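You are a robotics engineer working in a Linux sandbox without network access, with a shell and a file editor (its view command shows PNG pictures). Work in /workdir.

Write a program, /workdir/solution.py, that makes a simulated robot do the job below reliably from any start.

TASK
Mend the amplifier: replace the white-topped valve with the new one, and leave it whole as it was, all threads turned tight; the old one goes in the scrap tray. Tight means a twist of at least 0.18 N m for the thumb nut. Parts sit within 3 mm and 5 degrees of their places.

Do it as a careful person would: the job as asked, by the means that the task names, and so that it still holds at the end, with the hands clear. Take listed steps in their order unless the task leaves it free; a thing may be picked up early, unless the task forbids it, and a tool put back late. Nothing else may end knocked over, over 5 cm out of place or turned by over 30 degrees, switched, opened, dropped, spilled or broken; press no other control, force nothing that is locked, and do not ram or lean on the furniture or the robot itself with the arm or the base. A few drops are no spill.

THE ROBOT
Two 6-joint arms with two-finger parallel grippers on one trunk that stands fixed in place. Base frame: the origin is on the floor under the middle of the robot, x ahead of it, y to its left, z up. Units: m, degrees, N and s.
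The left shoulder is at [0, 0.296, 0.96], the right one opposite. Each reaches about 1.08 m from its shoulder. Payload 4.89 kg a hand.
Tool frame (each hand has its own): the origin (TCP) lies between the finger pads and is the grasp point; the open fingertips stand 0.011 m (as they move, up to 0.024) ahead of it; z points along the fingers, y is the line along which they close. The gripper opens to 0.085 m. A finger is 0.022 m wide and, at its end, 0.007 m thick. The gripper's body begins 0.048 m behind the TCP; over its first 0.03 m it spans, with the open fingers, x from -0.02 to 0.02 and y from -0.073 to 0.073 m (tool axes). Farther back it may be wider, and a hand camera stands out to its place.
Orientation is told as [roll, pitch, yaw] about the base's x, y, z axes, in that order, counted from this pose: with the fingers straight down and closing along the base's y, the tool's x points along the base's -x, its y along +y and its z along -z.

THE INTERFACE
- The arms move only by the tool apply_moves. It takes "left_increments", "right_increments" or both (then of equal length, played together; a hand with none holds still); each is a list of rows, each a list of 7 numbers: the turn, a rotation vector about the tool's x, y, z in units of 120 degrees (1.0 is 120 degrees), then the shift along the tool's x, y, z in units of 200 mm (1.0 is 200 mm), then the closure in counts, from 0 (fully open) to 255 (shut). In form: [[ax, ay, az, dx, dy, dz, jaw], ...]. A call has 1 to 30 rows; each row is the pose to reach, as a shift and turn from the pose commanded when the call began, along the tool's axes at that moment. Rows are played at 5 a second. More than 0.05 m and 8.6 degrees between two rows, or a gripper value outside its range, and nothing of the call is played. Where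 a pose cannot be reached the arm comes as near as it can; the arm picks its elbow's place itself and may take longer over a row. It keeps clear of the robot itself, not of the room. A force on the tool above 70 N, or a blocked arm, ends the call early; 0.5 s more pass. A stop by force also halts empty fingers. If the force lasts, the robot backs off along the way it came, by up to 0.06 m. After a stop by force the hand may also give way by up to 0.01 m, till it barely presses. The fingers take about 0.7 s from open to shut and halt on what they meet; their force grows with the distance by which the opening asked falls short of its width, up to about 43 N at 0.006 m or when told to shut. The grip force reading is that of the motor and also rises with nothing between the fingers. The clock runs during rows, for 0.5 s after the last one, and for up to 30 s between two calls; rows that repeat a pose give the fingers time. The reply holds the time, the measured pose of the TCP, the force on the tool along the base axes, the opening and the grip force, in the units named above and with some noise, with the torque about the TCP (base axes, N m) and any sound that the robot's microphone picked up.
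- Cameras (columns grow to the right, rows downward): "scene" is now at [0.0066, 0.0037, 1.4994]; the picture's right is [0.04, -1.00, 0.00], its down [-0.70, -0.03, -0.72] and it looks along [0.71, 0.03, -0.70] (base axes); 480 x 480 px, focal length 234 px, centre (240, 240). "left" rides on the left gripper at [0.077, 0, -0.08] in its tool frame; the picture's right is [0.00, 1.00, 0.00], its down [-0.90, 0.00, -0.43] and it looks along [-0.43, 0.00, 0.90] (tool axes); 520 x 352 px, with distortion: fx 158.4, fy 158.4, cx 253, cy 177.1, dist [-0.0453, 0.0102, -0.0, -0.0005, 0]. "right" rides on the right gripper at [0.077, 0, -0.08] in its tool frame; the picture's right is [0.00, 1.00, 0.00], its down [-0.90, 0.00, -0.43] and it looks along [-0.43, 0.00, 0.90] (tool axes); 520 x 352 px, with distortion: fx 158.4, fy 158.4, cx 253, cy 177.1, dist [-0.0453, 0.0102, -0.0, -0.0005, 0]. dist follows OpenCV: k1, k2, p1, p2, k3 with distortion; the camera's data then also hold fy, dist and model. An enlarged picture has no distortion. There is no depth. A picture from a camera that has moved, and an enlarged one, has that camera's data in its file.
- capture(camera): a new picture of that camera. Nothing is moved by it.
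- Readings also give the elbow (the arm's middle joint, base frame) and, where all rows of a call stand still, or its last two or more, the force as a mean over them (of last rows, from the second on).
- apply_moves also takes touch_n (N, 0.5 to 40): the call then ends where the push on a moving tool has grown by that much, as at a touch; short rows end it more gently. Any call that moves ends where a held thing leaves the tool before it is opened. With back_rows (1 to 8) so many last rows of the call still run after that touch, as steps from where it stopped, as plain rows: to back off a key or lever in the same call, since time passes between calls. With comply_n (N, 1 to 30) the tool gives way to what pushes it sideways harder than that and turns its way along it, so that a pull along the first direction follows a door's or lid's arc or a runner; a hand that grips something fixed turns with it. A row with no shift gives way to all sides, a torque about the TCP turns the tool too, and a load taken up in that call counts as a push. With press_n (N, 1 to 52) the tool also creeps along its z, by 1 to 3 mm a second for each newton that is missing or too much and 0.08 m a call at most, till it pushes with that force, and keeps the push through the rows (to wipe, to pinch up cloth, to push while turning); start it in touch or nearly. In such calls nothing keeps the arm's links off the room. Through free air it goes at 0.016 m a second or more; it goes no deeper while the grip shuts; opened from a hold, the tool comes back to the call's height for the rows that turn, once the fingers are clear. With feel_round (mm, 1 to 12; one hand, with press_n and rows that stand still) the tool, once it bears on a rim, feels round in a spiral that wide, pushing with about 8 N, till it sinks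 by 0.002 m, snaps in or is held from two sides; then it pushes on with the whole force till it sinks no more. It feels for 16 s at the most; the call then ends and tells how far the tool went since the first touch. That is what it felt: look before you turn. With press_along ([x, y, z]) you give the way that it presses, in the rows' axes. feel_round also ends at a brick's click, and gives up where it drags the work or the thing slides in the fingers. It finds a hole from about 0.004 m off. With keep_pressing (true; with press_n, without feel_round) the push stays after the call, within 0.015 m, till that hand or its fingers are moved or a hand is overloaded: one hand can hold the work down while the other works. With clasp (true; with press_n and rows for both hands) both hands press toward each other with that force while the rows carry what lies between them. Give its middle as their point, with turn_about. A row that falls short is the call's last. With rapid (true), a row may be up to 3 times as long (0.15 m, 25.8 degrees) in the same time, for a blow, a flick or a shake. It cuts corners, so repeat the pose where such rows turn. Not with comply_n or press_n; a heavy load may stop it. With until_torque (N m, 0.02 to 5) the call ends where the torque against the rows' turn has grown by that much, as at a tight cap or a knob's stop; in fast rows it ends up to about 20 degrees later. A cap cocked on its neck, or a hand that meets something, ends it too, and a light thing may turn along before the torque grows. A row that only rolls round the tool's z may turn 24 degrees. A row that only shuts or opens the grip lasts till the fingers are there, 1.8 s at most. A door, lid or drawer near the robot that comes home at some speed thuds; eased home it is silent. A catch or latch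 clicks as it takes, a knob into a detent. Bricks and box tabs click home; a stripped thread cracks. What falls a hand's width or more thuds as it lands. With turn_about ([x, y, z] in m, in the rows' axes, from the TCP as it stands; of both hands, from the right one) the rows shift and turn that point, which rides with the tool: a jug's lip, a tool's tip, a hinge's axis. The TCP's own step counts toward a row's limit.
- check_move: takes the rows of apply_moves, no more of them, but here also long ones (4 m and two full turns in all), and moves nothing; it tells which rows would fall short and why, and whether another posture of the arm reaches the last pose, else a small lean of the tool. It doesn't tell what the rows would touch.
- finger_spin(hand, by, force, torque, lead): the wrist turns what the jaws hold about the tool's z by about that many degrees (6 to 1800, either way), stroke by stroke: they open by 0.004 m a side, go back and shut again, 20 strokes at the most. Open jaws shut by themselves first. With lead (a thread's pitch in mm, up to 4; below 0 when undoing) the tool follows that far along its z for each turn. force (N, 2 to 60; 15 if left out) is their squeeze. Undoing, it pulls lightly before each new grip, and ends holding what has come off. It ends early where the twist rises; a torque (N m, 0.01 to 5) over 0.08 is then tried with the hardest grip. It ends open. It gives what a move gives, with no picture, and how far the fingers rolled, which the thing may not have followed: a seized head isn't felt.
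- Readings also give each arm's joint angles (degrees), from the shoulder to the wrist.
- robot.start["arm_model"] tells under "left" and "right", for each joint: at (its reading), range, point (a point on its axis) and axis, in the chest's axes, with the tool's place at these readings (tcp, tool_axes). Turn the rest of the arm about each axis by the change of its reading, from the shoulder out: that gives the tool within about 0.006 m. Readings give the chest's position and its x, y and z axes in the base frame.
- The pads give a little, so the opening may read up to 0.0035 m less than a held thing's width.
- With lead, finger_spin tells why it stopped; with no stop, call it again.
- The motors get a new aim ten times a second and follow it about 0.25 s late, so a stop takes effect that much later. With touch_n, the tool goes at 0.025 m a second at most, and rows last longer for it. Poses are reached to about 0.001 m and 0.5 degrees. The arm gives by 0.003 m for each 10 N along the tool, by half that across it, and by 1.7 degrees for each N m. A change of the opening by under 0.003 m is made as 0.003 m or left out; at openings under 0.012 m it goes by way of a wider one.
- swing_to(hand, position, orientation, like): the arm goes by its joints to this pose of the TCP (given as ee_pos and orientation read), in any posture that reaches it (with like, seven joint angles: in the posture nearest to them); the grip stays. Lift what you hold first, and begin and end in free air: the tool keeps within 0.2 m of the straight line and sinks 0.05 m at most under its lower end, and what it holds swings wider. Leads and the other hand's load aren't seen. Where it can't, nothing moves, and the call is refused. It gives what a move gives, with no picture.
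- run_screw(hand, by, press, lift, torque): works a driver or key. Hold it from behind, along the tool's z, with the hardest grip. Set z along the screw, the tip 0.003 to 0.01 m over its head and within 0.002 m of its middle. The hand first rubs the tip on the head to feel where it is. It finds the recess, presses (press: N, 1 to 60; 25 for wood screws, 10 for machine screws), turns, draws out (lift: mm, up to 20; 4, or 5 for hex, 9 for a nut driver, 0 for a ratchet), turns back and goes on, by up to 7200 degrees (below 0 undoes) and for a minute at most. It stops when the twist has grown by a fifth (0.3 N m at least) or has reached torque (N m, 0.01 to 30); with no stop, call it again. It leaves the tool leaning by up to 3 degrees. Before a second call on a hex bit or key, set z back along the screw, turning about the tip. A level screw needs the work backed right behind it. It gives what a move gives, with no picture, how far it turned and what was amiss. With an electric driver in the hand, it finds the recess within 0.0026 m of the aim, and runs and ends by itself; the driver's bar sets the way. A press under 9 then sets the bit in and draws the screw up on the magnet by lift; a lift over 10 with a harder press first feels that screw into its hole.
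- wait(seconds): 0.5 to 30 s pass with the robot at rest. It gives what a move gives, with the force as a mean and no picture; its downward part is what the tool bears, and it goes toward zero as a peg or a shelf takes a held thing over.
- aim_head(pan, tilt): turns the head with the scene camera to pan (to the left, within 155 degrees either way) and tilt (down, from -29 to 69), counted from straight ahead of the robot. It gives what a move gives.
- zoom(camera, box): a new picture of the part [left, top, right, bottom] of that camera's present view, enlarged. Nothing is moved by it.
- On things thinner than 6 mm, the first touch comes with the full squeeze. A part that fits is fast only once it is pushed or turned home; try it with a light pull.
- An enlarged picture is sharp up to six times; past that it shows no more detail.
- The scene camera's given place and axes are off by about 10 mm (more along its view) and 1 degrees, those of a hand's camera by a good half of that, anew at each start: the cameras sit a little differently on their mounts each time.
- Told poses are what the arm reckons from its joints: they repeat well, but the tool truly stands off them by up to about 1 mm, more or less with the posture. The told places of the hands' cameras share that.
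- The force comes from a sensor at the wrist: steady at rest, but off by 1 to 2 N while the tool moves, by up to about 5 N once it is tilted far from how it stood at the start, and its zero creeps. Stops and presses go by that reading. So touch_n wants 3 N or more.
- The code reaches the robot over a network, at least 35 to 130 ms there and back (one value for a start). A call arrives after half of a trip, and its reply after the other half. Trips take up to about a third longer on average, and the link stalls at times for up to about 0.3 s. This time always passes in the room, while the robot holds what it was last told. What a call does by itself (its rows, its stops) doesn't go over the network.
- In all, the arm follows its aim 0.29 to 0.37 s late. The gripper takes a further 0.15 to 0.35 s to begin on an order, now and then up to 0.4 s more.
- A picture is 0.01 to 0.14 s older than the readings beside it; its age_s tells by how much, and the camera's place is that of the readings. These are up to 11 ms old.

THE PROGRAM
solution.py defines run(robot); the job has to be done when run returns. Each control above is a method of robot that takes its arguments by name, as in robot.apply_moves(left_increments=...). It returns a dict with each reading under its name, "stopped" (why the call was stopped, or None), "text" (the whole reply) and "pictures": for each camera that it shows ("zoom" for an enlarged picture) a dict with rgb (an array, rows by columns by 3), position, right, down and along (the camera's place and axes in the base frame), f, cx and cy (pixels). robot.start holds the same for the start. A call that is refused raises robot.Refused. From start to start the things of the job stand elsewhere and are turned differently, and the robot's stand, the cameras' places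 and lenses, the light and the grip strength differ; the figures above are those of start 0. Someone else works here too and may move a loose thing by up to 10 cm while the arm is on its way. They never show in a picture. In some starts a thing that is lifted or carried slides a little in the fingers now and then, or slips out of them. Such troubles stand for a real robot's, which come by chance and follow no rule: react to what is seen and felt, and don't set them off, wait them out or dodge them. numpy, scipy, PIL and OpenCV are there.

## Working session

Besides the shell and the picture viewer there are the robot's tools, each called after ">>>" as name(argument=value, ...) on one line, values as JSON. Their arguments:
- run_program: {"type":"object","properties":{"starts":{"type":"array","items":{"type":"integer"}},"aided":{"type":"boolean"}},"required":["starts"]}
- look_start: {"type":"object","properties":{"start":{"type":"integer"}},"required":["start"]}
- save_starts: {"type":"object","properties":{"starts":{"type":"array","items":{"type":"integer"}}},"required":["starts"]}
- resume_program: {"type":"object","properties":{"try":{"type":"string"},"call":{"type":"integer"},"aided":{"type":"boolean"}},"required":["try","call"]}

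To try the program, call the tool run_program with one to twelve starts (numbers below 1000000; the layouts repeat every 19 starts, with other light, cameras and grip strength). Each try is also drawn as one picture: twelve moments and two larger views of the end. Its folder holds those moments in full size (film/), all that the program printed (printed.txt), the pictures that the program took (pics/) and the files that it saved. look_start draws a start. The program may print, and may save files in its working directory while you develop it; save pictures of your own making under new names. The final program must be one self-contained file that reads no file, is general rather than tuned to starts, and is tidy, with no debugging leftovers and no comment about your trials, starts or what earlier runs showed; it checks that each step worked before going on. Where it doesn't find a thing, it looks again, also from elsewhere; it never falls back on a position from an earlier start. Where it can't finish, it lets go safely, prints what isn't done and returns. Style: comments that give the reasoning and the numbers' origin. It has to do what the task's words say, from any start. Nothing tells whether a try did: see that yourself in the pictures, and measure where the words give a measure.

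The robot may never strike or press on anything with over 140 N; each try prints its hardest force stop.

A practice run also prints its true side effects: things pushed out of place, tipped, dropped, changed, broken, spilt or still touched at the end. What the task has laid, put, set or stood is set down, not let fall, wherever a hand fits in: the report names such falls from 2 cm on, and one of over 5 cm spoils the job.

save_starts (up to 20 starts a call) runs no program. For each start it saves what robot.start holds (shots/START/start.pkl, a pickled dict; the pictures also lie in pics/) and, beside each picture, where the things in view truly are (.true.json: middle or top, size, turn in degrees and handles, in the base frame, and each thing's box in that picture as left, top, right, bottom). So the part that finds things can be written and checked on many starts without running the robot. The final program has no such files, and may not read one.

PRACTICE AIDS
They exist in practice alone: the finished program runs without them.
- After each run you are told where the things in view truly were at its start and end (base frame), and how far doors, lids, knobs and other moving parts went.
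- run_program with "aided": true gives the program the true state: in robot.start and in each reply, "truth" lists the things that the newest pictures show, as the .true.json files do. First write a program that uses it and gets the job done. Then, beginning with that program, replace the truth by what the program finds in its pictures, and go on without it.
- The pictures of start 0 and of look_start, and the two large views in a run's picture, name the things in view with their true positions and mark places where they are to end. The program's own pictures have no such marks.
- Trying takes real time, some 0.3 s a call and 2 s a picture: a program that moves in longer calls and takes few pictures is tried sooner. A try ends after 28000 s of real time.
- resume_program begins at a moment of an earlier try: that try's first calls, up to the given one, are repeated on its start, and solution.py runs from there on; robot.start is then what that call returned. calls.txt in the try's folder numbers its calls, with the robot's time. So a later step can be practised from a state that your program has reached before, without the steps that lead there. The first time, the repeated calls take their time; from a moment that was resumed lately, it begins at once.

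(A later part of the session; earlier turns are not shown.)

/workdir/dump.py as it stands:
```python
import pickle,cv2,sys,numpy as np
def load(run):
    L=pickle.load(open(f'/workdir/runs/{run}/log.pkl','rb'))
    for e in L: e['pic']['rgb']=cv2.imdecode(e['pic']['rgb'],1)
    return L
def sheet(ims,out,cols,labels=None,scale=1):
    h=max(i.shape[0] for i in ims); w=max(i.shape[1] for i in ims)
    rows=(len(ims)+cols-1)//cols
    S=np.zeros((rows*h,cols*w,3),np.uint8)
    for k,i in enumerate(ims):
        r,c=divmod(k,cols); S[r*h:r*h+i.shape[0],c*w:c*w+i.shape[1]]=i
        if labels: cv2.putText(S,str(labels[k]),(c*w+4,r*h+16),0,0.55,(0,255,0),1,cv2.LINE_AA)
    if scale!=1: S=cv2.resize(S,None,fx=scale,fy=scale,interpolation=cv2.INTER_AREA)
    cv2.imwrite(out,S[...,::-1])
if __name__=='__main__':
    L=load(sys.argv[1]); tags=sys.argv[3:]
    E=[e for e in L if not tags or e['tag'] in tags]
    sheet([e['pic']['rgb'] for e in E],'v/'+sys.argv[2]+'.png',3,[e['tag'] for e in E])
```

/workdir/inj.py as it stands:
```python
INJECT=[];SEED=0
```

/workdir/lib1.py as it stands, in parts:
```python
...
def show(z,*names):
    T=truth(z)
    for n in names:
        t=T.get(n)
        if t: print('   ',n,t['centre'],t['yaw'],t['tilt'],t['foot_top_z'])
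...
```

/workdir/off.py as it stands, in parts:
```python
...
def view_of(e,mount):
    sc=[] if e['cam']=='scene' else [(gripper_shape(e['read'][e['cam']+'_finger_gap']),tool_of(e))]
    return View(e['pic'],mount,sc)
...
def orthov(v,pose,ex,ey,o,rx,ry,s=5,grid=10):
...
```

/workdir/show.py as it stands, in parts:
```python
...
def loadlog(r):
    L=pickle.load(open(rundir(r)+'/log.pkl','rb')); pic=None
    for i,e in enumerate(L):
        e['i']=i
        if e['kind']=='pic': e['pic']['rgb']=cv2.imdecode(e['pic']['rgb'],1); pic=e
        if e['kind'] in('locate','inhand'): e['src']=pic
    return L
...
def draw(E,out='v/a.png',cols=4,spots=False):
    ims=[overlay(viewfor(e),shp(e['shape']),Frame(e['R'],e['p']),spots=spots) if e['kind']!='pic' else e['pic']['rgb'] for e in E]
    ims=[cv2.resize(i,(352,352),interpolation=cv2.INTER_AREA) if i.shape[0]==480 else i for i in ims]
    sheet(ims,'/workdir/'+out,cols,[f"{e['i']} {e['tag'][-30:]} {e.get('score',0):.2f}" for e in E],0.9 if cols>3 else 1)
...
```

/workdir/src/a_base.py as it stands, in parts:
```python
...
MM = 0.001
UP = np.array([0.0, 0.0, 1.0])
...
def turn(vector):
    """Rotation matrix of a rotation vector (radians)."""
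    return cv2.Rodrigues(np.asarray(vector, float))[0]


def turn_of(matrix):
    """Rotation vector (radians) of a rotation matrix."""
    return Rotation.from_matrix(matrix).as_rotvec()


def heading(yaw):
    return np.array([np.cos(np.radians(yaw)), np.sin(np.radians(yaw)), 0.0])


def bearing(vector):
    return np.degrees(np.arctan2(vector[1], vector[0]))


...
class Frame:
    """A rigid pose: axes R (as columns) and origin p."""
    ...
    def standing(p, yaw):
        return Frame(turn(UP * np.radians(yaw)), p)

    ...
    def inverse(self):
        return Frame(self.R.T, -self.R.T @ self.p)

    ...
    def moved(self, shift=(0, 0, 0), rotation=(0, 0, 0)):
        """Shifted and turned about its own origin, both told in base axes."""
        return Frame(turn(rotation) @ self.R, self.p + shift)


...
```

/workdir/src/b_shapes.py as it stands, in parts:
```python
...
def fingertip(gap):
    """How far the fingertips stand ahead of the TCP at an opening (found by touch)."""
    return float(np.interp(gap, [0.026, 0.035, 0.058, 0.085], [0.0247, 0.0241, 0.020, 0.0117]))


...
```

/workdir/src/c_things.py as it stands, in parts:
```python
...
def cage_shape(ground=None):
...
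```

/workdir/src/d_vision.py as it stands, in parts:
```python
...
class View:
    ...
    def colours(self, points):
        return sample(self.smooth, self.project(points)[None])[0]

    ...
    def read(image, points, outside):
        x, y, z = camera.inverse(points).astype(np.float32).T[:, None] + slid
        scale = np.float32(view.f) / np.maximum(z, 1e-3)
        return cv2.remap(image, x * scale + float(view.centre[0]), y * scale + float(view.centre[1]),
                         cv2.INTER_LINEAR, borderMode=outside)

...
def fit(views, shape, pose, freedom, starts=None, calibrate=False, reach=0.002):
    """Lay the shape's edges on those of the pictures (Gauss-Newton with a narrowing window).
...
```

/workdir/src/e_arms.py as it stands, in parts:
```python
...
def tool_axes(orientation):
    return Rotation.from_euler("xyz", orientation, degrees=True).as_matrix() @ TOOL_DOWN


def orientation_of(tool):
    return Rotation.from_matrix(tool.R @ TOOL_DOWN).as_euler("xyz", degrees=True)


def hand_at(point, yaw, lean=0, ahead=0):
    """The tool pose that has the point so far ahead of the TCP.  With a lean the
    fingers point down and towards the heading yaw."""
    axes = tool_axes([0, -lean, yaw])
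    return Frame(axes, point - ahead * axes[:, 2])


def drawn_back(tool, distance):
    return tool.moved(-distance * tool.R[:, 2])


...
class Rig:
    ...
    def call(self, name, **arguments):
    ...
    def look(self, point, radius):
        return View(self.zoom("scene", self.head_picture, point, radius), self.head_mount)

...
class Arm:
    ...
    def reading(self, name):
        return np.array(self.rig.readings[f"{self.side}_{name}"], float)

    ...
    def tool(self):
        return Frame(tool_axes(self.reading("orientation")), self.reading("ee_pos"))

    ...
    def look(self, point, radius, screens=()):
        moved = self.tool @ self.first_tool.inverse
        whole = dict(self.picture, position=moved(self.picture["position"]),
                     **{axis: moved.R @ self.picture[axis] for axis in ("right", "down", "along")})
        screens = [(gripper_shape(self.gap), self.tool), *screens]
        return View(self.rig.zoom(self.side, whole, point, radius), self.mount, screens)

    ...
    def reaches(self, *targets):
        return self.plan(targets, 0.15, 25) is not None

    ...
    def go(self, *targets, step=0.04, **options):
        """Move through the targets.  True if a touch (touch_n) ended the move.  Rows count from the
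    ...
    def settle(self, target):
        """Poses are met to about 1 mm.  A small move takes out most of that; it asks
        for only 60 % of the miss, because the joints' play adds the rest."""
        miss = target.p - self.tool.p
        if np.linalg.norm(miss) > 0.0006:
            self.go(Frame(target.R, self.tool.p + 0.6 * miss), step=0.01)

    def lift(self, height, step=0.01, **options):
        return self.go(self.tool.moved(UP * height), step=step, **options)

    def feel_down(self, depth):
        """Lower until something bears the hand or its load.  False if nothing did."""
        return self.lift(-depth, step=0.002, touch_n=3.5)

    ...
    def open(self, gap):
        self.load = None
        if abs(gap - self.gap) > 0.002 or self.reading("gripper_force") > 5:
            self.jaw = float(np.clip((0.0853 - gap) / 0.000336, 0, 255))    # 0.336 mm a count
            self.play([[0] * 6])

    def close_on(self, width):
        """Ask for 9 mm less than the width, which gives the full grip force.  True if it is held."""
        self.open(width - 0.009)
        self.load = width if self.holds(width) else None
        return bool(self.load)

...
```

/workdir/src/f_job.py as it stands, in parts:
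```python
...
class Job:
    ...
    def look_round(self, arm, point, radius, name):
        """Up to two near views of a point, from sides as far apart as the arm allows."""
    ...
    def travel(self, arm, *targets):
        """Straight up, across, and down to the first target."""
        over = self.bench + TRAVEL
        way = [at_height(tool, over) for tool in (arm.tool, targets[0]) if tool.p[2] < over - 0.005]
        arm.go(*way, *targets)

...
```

```bash
cd /workdir && cat off.py ed.py build.py; python3 - <<'E'
exec(open('show.py').read().split("if __name__")[0])
L=loadlog('031_start3')
P=[e for e in L if e['kind']=='pic']
print([e['i'] for e in P])
ims=[e['pic']['rgb'] for e in P]
sheet([cv2.resize(i,None,fx=1.5,fy=1.5,interpolation=cv2.INTER_CUBIC) for i in ims],'/workdir/v/a.png',2,['']*4,1)
print(P[-1]['truth']['valve cage'])
E
```

```text
import sys; sys.path.insert(0,'/workdir')
import build, time
from dump import *
exec(compile(build.text(),'sol','exec'))
def tool_of(e):
    h=e['cam']; r=e['read']
    return Frame(Rotation.from_euler('xyz',r[h+'_orientation'],degrees=True).as_matrix()@TOOL_DOWN,r[h+'_ee_pos'])
def view_of(e,mount):
    sc=[] if e['cam']=='scene' else [(gripper_shape(e['read'][e['cam']+'_finger_gap']),tool_of(e))]
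    return View(e['pic'],mount,sc)
def overlay(v,shape,pose,im=None,gamma=0.7,spots=False,scale=1):
    if im is None:
        im=(255*(v.rgb/255)**gamma).astype(np.uint8)
        if scale!=1: im=cv2.resize(im,None,fx=scale,fy=scale,interpolation=cv2.INTER_CUBIC)
    P,n=v.facing_edges(shape,pose); k=v.shows(P); u=(v.project(P)+.5)*scale-.5
    for (x,y),kk,nn in zip(u,k,n):
        if abs(x)<5000 and abs(y)<5000:
            t=np.array([nn[1],-nn[0]])*1.2
            cv2.line(im,(int((x-t[0])*16),int((y-t[1])*16)),(int((x+t[0])*16),int((y+t[1])*16)),(0,255,0) if kk else (255,0,255),1,cv2.LINE_AA,4)
    if spots:
        S=np.reshape(shape.spots,(-1,6)); S=S[~shape.hides(pose.inverse(v.camera.p),S[:,:3])]
        for (x,y),c in zip(v.project(pose(S[:,:3]))*scale,S[:,3:]):
            if abs(x)<5000 and abs(y)<5000:
                cv2.circle(im,(int(x),int(y)),3,(0,255,255),-1); cv2.circle(im,(int(x),int(y)),2,tuple(map(float,c)),-1)
    return im
def orthov(v,pose,ex,ey,o,rx,ry,s=5,grid=10):
    xs=np.arange(rx[0],rx[1],1/s); ys=np.arange(ry[0],ry[1],1/s)
    P=pose((np.array(o)+xs[None,:,None]*np.array(ex)+ys[:,None,None]*np.array(ey))*MM)
    im=cv2.remap(v.rgb,v.project(P).astype(np.float32),None,cv2.INTER_CUBIC)
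    im=(255*(np.clip(im,0,255)/255.)**0.6).astype(np.uint8)
    for g in range(-300,300,grid):
        i=int(round((g-rx[0])*s)); j=int(round((g-ry[0])*s))
        if 0<=i<len(xs): im[::4,i]=(0,255,255); cv2.putText(im,str(g),(i+1,10),0,0.35,(0,255,0))
        if 0<=j<len(ys): im[j,::4]=(0,255,255); cv2.putText(im,str(g),(1,j-1),0,0.35,(0,255,0))
    return im
def tpose(t,foot=None):
    c=t['centre']; return Frame.standing([c[0],c[1],t['foot_top_z'][0] if foot is None else foot],t['yaw']+90)
np.set_printoptions(precision=4,suppress=True,linewidth=160)
import sys,atexit
_F={}; _bad=[]
def _get(f):
    if f not in _F: _F[f]=open('/workdir/src/'+f).read()
    return _F[f]
def rep(f,a,b,n=1):
    s=_get(f)
    if s.count(a)==0 or (n and s.count(a)!=n): _bad.append(('count',s.count(a),a[:70])); return
    _F[f]=s.replace(a,b)
def between(f,a,b,new):
    s=_get(f)
    if s.count(a)!=1 or (b and b not in s[s.index(a)+1:]): _bad.append(('between',s.count(a),a[:70])); return
    i=s.index(a); j=s.index(b,i+1) if b else len(s); _F[f]=s[:i]+new+s[j:]
def _end():
    import os
    if _bad: print('NOT APPLIED',_bad,flush=True); os._exit(1)
    for f,s in _F.items(): open('/workdir/src/'+f,'w').write(s)
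atexit.register(_end)
import sys,glob
def text(parts='abcdefgh'):
    return ''.join(open(f).read() for f in sorted(glob.glob('/workdir/src/[%s]_*.py'%parts)))
if __name__=='__main__':
    t=text()
    if len(sys.argv)>1:
        for f in sys.argv[1:]: t+='\n\n'+open(f).read()
    open('/workdir/solution.py','w').write(t); compile(t,'solution.py','exec'); print(len(t.split('\n')),'lines')
    import symtable,builtins,re
    top=symtable.symtable(t,'s','exec'); known={s.get_name() for s in top.get_symbols() if s.is_assigned() or s.is_imported() or s.is_namespace()}|set(dir(builtins)); used=set()
    def walk(tb):
        for s in tb.get_symbols():
            if s.is_referenced() and (s.is_global() or tb is top):
                used.add(s.get_name())
                if s.get_name() not in known: print('UNDEFINED',s.get_name(),'in',tb.get_name())
        for c in tb.get_children(): walk(c)
    walk(top)
    base=text(); defs=set(re.findall(r'def (\w+)',base))
    for m in set(re.findall(r'(?:self|arm|view|rig)\.(\w+)\(',base))-defs: print('no method',m)
    if len(sys.argv)==1:
        print('unused',[k for k in known-used-set(dir(builtins)) if k!='run'],[d for d in defs if len(re.findall(r'\b'+d+r'\b',base))<2 and not d.startswith('__') and d!='run'])
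[2, 4, 6, 9]
{'name': 'valve cage', 'centre': [0.569, -0.348, 0.878], 'size': [0.156, 0.056, 0.086], 'yaw': -83.0, 'tilt': 90, 'foot_top_z': [0.85, 0.906]}
```

View /workdir/v/a.png

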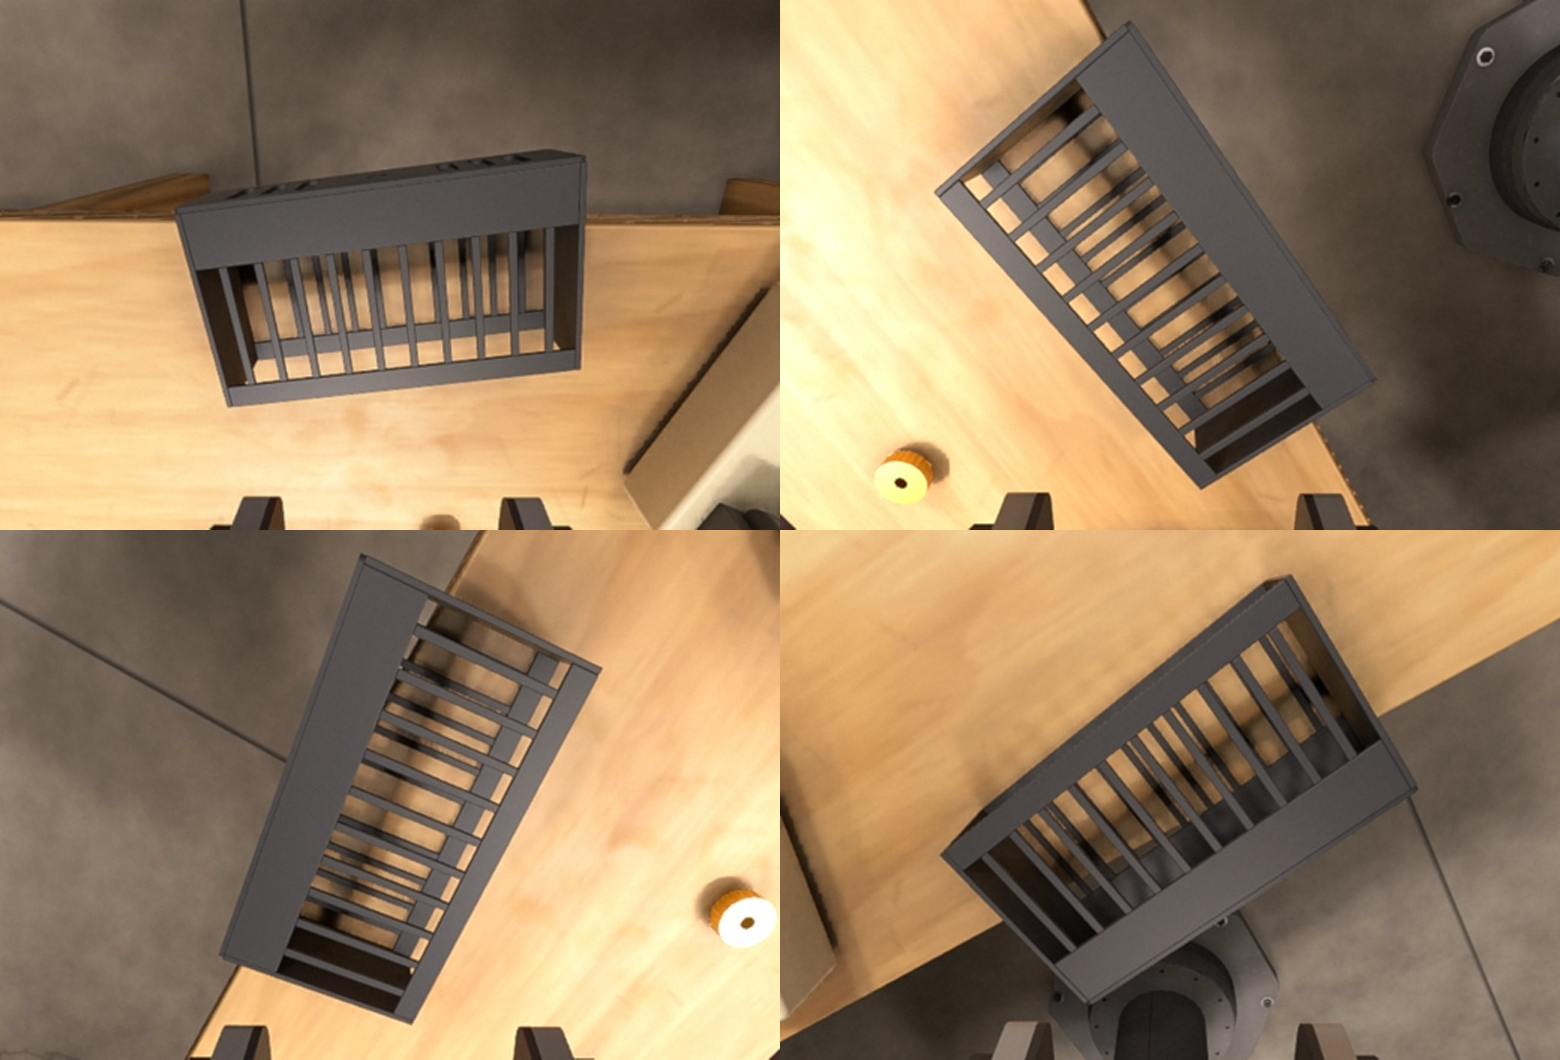

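```bash
cd /workdir && python3 - <<'E'
exec(open('show.py').read().split("if __name__")[0])
L=loadlog('031_start3')
P=[e for e in L if e['kind']=='pic']
mount=np.array([-0.0003,-0.0032,0.014,0.002,-0.002,-0.002])
V=[view_of(e,mount) for e in P]
y=heading(-83); z=heading(-173); x=np.cross(y,z)
if x[2]<0: x,y=-x,-y
pose=Frame(np.c_[x,y,z],np.array([0.569,-0.348,0.878])-0.043*z)
f=fit(V,cage_shape(),pose,(0.003,2)); print(f.quality,(f.pose.p-pose.p)*1000,np.degrees(turn_of(pose.R.T@f.pose.R)))
ims=[orthov(v,f.pose,(0,1,0),(0,0,1),(28,0,0),(-85,85),(-5,92),s=5) for v in V[2:]]
sheet(ims,'/workdir/v/a.png',2,['']*2,1)
for v in V:
    ys=np.arange(-80,80,0.2); prof=v.colours(f.pose(np.c_[0*ys+28,ys,0*ys+14]*MM)).mean(1)
    d=np.diff((prof<110).astype(int)); print(np.round(ys[1:][d!=0],1))
E
```

```text
0.779949339890855 [ 0.9264 -0.5345 -0.0687] [ 0.0051  0.1498 -0.0171]
[-77.  -65.2 -64.  -63.2  20.8  22.2  34.6  37.   48.6  51.8  62.6  78. ]
[-76.4 -74.  -22.8 -20.8  -8.8  -6.2   5.4   8.2  19.4  22.6  33.4  37.4  47.4  51.6  54.   77.8]
[-77.  -47.  -37.2 -33.  -22.6 -18.6  -8.   -4.6   6.2   9.4  20.6  23.8  34.8  38.2  49.2  52.6  63.   67.2  69.8  71.4  71.8  72.2  73.4  78.2]
[-78.2 -58.8 -52.  -47.4 -39.  -34.2 -27.4 -24.4 -23.2 -19.8 -16.2 -12.8  -9.   -1.2   5.2  10.6  18.   23.6  29.4  38.2  39.8  78.6]
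```

View /workdir/v/a.png

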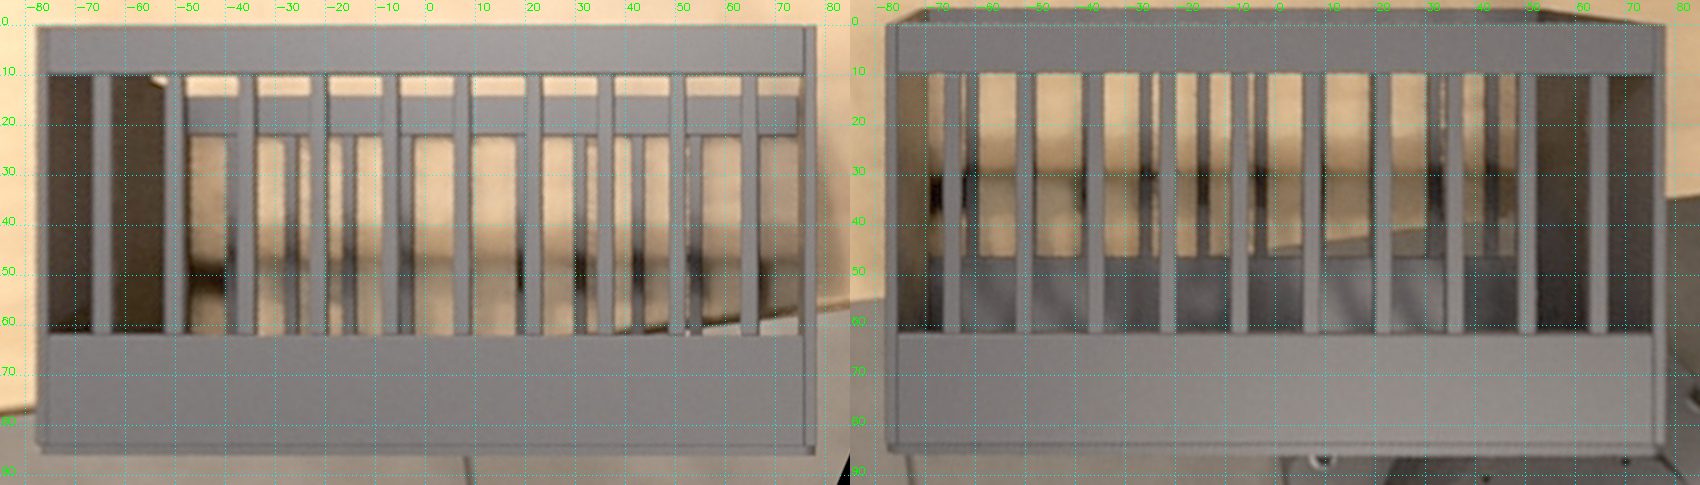

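```bash
cd /workdir && cat > exb.py <<'E'
def _run(robot):
    now=robot.start; robot.start=_pk.load(open('/workdir/shots/3/start.pkl','rb'))
    job=Job(robot); job.rig.readings=now; arm=job.rig.right; arm.mount[:]=[-0.0003,-0.0032,0.014,0.002,-0.002,-0.002]
    y=heading(-83); z=heading(-173); x=np.cross(y,z)
    if x[2]<0: x,y=-x,-y
    pose=Frame(np.c_[x,y,z],np.array([0.5699,-0.3485,0.878])-0.043*z)
    arm.open(0.021)
    g=hand_at(pose((0.028,0,0.036)),7,30,fingertip(0.02)-0.010)
    job.travel(arm,drawn_back(g,0.05)); arm.go(drawn_back(g,0.025),step=0.01); arm.settle(drawn_back(g,0.025)); arm.look(pose((0.028,0,0.036)),0.05)
    print('touch',arm.go(drawn_back(g,-0.006),step=0.002,touch_n=3.5),(g.inverse@arm.tool).p*1000,arm.reading('ft_force')); arm.look(pose((0.028,0,0.036)),0.05)
    print('close',arm.close_on(0.0174),arm.gap); arm.look(pose((0.028,0,0.036)),0.05)
    held=arm.tool.inverse@pose
    arm.lift(0.08); job.rig.call('wait',seconds=0.5); print(arm.reading('ft_force'),arm.reading('ft_torque'))
    for yaw in(0,30,60,90,-30,-60,-90,120,150,180,-120,-150):
        t=Frame.standing((0.70,-0.36,0.85+0.015),yaw)@held.inverse
        print(yaw,orientation_of(t).round(),arm.reaches(t.moved(0.07*UP),t),end='; ')
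    for yaw in(0,30,60,90,-30,-60,-90,120,150,180,-120,-150):
        t=Frame.standing((0.70,-0.36,0.85+0.015),yaw)@held.inverse
        if arm.reaches(t.moved(0.07*UP),t): break
    arm.go(t.moved(0.07*UP),t,step=0.02); arm.look(arm.tool.p,0.1); print(_T['valve cage'])
    arm.feel_down(0.025); arm.open(0.021); arm.go(drawn_back(arm.tool,0.06),step=0.005); arm.look(arm.tool.p,0.1); print(_T['valve cage'])
E
python3 build.py inj.py dev.py exb.py
```

```text
1682 lines
```

>>> resume_program(try="030_start3", call=82, aided=true)

```text
start 3: the program ran to its end; ended at 188 s after 13 calls; force stops 0; side effects: va cage is still touched; picture: runs/032_start3/film.png
truly, at the start (base frame, m): guitar amplifier middle [0.678, -0.069, 0.926], turned -114.0 degrees; valve cage middle [0.659, -0.061, 0.948], turned -114.0 degrees; brown output valve middle [0.642, -0.1, 0.934], turned -114.0 degrees; new valve middle [0.667, 0.138, 0.904], turned -82.0 degrees; thumb nut middle [0.659, -0.061, 0.998], turned -114.0 degrees; white-topped valve middle [0.676, -0.021, 0.937], turned -114.0 degrees; scrap top [0.746, 0.277, 0.854], turned -78.0 degrees; valve holder middle [0.667, 0.138, 0.861], turned -82.0 degrees; scrap tray middle [0.746, 0.277, 0.865], turned -78.0 degrees
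truly, at the end (base frame, m): guitar amplifier middle [0.678, -0.069, 0.926], turned -114.0 degrees; valve cage middle [0.711, -0.34, 0.936], turned -125.0 degrees; brown output valve middle [0.642, -0.1, 0.934], turned -114.0 degrees; new valve middle [0.667, 0.138, 0.904], turned -82.0 degrees; white-topped valve middle [0.676, -0.021, 0.937], turned -114.0 degrees; scrap top [0.746, 0.277, 0.854], turned -78.0 degrees; guitar tuner middle [0.9, -0.18, 0.865], turned -90.0 degrees; electric guitar middle [1.026, -0.328, 0.883], turned -90.0 degrees; offcut dish middle [0.905, 0.02, 0.871], turned -90.0 degrees
truly, parts that move: tuner power key slides from 0 (shut) to 2 (open) mm: -0 at the start, -0 to -0 on the way, -0 at the end
touch True [  0.92209559   0.20868293 -22.43637921] [-0.5 -0.6 -2.4]
close False 0.0561
[-0.3 -0.5 -2.5] [ 0.07 -0.05  0.  ]
0 [ 0. 60. -0.] False; 30 [ 0. 60. 30.] False; 60 [ 0. 60. 60.] True; 90 [ 0. 60. 90.] True; -30 [  0.  60. -30.] False; -60 [  0.  60. -60.] True; -90 [  0.  60. -90.] True; 120 [  0.  60. 120.] True; 150 [  0.  60. 150.] True; 180 [  0.  60. 180.] False; -120 [   0.   60. -120.] True; -150 [   0.   60. -150.] True; CRASH Trouble('the right arm fell short of [ 0.73 -0.31  0.92]') ['run:1655', '_run:1680', 'go:776']
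time 188.3
```

```bash
cd /workdir && python3 show.py 032_start3 move | cut -c1-230; python3 - <<'E'
exec(open('/workdir/show.py').read().split("if __name__")[0])
L=loadlog('032_start3'); draw([e for e in L if e['kind']=='pic'],cols=3)
E
tail -5 runs/032_start3/calls.txt | cut -c1-150; sed -n 78,86p runs/032_start3/calls.txt | cut -c1-150;  sed -n 78,86p runs/031_start3/calls.txt | cut -c1-150
```

```text
0 168.2  r n1 [647.3 -339.4 944.3] [0.0 -0.1 96.3] F[-0.2 0.1 -1.9] Tz0.0 g56.1/33   
1 173.5 travel r n21 [543.8 -351.3 961.3] [0.0 -29.9 6.8] F[-0.4 -0.4 -2.0] Tz-0.02 g56.1/34   
2 174.8  r n3 [557.4 -350.2 944.7] [-0.6 -30.0 7.5] F[-2.1 -0.3 5.8] Tz-0.05 g56.1/34   
3 175.7  r n1 [558.0 -350.6 940.2] [-0.5 -30.2 7.0] F[-0.7 0.0 6.7] Tz-0.02 g56.1/34   
4 176.6  r n1 [557.5 -350.3 939.3] [0.1 -29.8 7.2] F[-0.9 -1.9 4.3] Tz-0.01 g56.1/34   
6 178.0  r n15 [557.6 -349.8 937.7] [0.6 -29.8 6.9] F[-0.5 -0.6 -2.4] Tz0.01 g56.1/33 {'touch_n': 3.5} STOP 
8 179.0  r n1 [556.9 -349.9 937.2] [0.6 -29.8 6.9] F[-0.4 -0.4 -2.3] Tz-0.03 g56.1/33   
10 181.6  r n9 [556.5 -350.8 1017.4] [0.6 -29.8 6.9] F[-0.3 -0.4 -2.5] Tz-0.01 g56.1/34   
11 182.7  r nwait [556.5 -350.8 1017.2] [0.6 -29.8 6.9] F[-0.3 -0.5 -2.5] Tz0.0 g56.1/33 {'seconds': 0.5}  
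12 188.3  r n22 [729.4 -309.1 932.0] [-1.8 60.5 57.9] F[-1.4 -3.3 30.6] Tz-0.04 g56.1/35   
91 179.0 s apply_moves
92 179.1 s zoom
93 181.6 s apply_moves
94 182.7 s wait
95 188.3 s apply_moves
78 156.5 s apply_moves
79 159.6 s apply_moves
80 159.7 s zoom
81 161.4 s apply_moves
82 167.3 s apply_moves
83 168.2 s apply_moves
84 173.5 s apply_moves
85 174.8 s apply_moves
86 175.7 s apply_moves
78 156.5 s apply_moves
79 159.6 s apply_moves
80 159.7 s zoom
81 161.4 s apply_moves
82 166.9 s apply_moves
83 168.2 s apply_moves
84 172.1 s apply_moves
85 172.1 s zoom
86 174.5 s apply_moves
```

View /workdir/v/a.png

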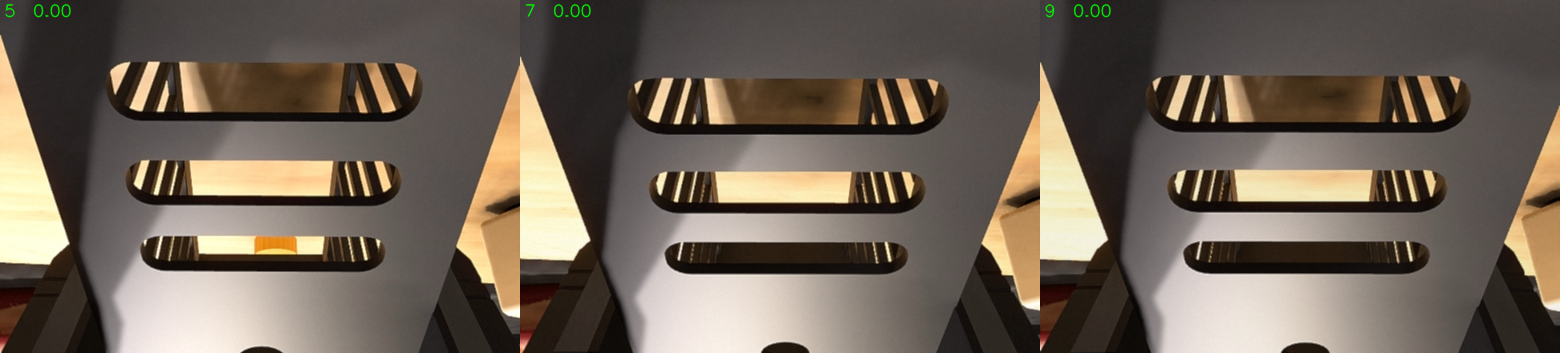

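```bash
cd /workdir && cat > exb.py <<'E'
def _run(robot):
    now=robot.start; robot.start=_pk.load(open('/workdir/shots/3/start.pkl','rb'))
    job=Job(robot); job.rig.readings=now; arm=job.rig.right; arm.mount[:]=[-0.0003,-0.0032,0.014,0.002,-0.002,-0.002]
    if arm.gap>0.052:
        arm.jaw=114
        t=Frame(turn((np.radians(-42),0,0))@tool_axes([0,0,180]),(0.66,-0.38,0.945))
        arm.go(arm.tool.moved(0.05*UP),Frame(tool_axes([0,0,180]),(0.66,-0.40,0.99)),t); arm.feel_down(0.04); arm.open(0.085); arm.go(drawn_back(arm.tool,0.08))
    job.travel(arm,hand_at(np.array([0.66,-0.36,1.06]),0)); arm.look(np.array([0.66,-0.36,0.88]),0.2)
    t=_T['valve cage']; print(t); c=np.array(t['centre']); arm.open(0.021)
    V=job.look_round(arm,c,0.12,'x'); y=heading(t['yaw']); z=np.cross(UP,y)
    sh=cage_shape()
    fs=[fit(V,sh,Frame(np.c_[UP,s*y,s*z],c-0.043*s*z),(0.003,2)) for s in(1,-1)]; print([f.quality for f in fs]); pose=max(fs,key=lambda f:f.support).pose
    g=hand_at(pose((0.028,0,0.036)),bearing(-pose.R[:,2]),30,fingertip(0.02)-0.010)
    job.travel(arm,drawn_back(g,0.05)); arm.go(drawn_back(g,0.025),step=0.01); arm.settle(drawn_back(g,0.025)); arm.look(pose((0.028,0,0.036)),0.05)
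    print('touch',arm.go(drawn_back(g,-0.006),step=0.002,touch_n=3.5),(g.inverse@arm.tool).p*1000,arm.reading('ft_force')); arm.look(pose((0.028,0,0.036)),0.05)
    print('close',arm.close_on(0.0174),arm.gap); arm.look(pose((0.028,0,0.036)),0.05)
    held=arm.tool.inverse@pose
    arm.lift(0.08); job.rig.call('wait',seconds=0.5); print(arm.reading('ft_force'),arm.reading('ft_torque'))
    for yaw in(0,30,60,90,-30,-60,-90,120,150,180,-120,-150):
        t=Frame.standing((0.66,-0.38,0.85+0.015),yaw)@held.inverse
        if arm.reaches(t.moved(0.07*UP),t): break
    print(orientation_of(t))
    arm.go(t.moved(0.07*UP),t,step=0.02); arm.look(arm.tool.p,0.1); print(_T['valve cage'])
    arm.feel_down(0.025); arm.open(0.021); arm.go(drawn_back(arm.tool,0.06),step=0.005); arm.look(arm.tool.p,0.1); print(_T['valve cage'])
E
python3 build.py inj.py dev.py exb.py
```

```text
1685 lines
```

>>> resume_program(try="030_start3", call=82, aided=true)

```text
start 3: the program ran to its end; ended at 167 s after 0 calls; force stops 0; side effects: va cage is still touched; picture: runs/033_start3/film.png
truly, at the start (base frame, m): guitar amplifier middle [0.678, -0.069, 0.926], turned -114.0 degrees; valve cage middle [0.659, -0.061, 0.948], turned -114.0 degrees; brown output valve middle [0.642, -0.1, 0.934], turned -114.0 degrees; new valve middle [0.667, 0.138, 0.904], turned -82.0 degrees; thumb nut middle [0.659, -0.061, 0.998], turned -114.0 degrees; white-topped valve middle [0.676, -0.021, 0.937], turned -114.0 degrees; scrap top [0.746, 0.277, 0.854], turned -78.0 degrees; valve holder middle [0.667, 0.138, 0.861], turned -82.0 degrees; scrap tray middle [0.746, 0.277, 0.865], turned -78.0 degrees
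truly, at the end (base frame, m): guitar amplifier middle [0.678, -0.069, 0.926], turned -114.0 degrees; valve cage middle [0.647, -0.339, 0.908], turned -83.0 degrees; brown output valve middle [0.642, -0.1, 0.934], turned -114.0 degrees; new valve middle [0.667, 0.138, 0.904], turned -82.0 degrees; thumb nut middle [0.744, -0.317, 0.857], turned 89.0 degrees; white-topped valve middle [0.676, -0.021, 0.937], turned -114.0 degrees; scrap top [0.746, 0.277, 0.854], turned -78.0 degrees; guitar pick middle [0.859, -0.275, 0.857], turned -70.0 degrees; guitar pick middle [0.89, -0.306, 0.857], turned -30.0 degrees; tuner power key middle [0.886, -0.215, 0.875], slid to -0.0 (shut 0.0, open 0.002); guitar tuner middle [0.9, -0.18, 0.865], turned -90.0 degrees; electric guitar middle [1.026, -0.328, 0.883], turned -90.0 degrees; offcut dish middle [0.905, 0.02, 0.871], turned -90.0 degrees
truly, parts that move: tuner power key slides from 0 (shut) to 2 (open) mm: -0 at the start, -0 to -0 on the way, -0 at the end
CRASH Trouble('the right arm does not reach [ 0.66 -0.38  0.94]') ['run:1655', '_run:1667', 'go:761']
time 167.3
```

```bash
cd /workdir && sed -i 's/@tool_axes(\[0,0,180\]),(0.66,-0.38,0.945))/@tool_axes([0,0,0]),(0.65,-0.43,0.945))/; s/Frame(tool_axes(\[0,0,180\]),(0.66,-0.40,0.99))/Frame(tool_axes([0,0,0]),(0.65,-0.43,0.99))/' exb.py && python3 build.py inj.py dev.py exb.py
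```

```text
1685 lines
```

>>> resume_program(try="030_start3", call=82, aided=true)

```text
start 3: the program ran to its end; ended at 217 s after 28 calls; force stops 0; side effects: none; picture: runs/034_start3/film.png
truly, at the start (base frame, m): guitar amplifier middle [0.678, -0.069, 0.926], turned -114.0 degrees; valve cage middle [0.659, -0.061, 0.948], turned -114.0 degrees; brown output valve middle [0.642, -0.1, 0.934], turned -114.0 degrees; new valve middle [0.667, 0.138, 0.904], turned -82.0 degrees; thumb nut middle [0.659, -0.061, 0.998], turned -114.0 degrees; white-topped valve middle [0.676, -0.021, 0.937], turned -114.0 degrees; scrap top [0.746, 0.277, 0.854], turned -78.0 degrees; valve holder middle [0.667, 0.138, 0.861], turned -82.0 degrees; scrap tray middle [0.746, 0.277, 0.865], turned -78.0 degrees
truly, at the end (base frame, m): guitar amplifier middle [0.678, -0.069, 0.926], turned -114.0 degrees; valve cage middle [0.66, -0.38, 0.893], turned -30.0 degrees; brown output valve middle [0.642, -0.1, 0.934], turned -114.0 degrees; new valve middle [0.667, 0.138, 0.904], turned -82.0 degrees; thumb nut middle [0.744, -0.317, 0.857], turned 89.0 degrees; white-topped valve middle [0.676, -0.021, 0.937], turned -114.0 degrees; scrap top [0.746, 0.277, 0.854], turned -78.0 degrees; guitar pick middle [0.89, -0.306, 0.857], turned -30.0 degrees; guitar tuner middle [0.9, -0.18, 0.865], turned -90.0 degrees; offcut dish middle [0.905, 0.02, 0.871], turned -90.0 degrees; electric guitar middle [1.026, -0.328, 0.883], turned -90.0 degrees; valve holder middle [0.667, 0.138, 0.861], turned -82.0 degrees
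truly, parts that move: tuner power key slides from 0 (shut) to 2 (open) mm: -0 at the start, -0 to -0 on the way, -0 at the end
{'name': 'valve cage', 'centre': [0.649, -0.42, 0.878], 'size': [0.156, 0.056, 0.086], 'yaw': -179.0, 'tilt': 90, 'foot_top_z': [0.85, 0.906]}
[0.8340912262716279, 0.8527664936243501]
touch True [-0.6965966   0.22055908 -7.78225561] [-0.9  0.1 -0.1]
close True 0.0177
[-0.5  0.  -2.8] [-0.07 -0.08  0.03]
[ 0.18895753 60.89770621 59.80580383]
{'name': 'valve cage', 'centre': [0.66, -0.38, 0.908], 'size': [0.156, 0.056, 0.086], 'yaw': -31.0, 'tilt': 0, 'foot_top_z': [0.865, 0.951]}
{'name': 'valve cage', 'centre': [0.66, -0.38, 0.893], 'size': [0.156, 0.056, 0.086], 'yaw': -30.0, 'tilt': 0, 'foot_top_z': [0.85, 0.936]}
time 216.9
```

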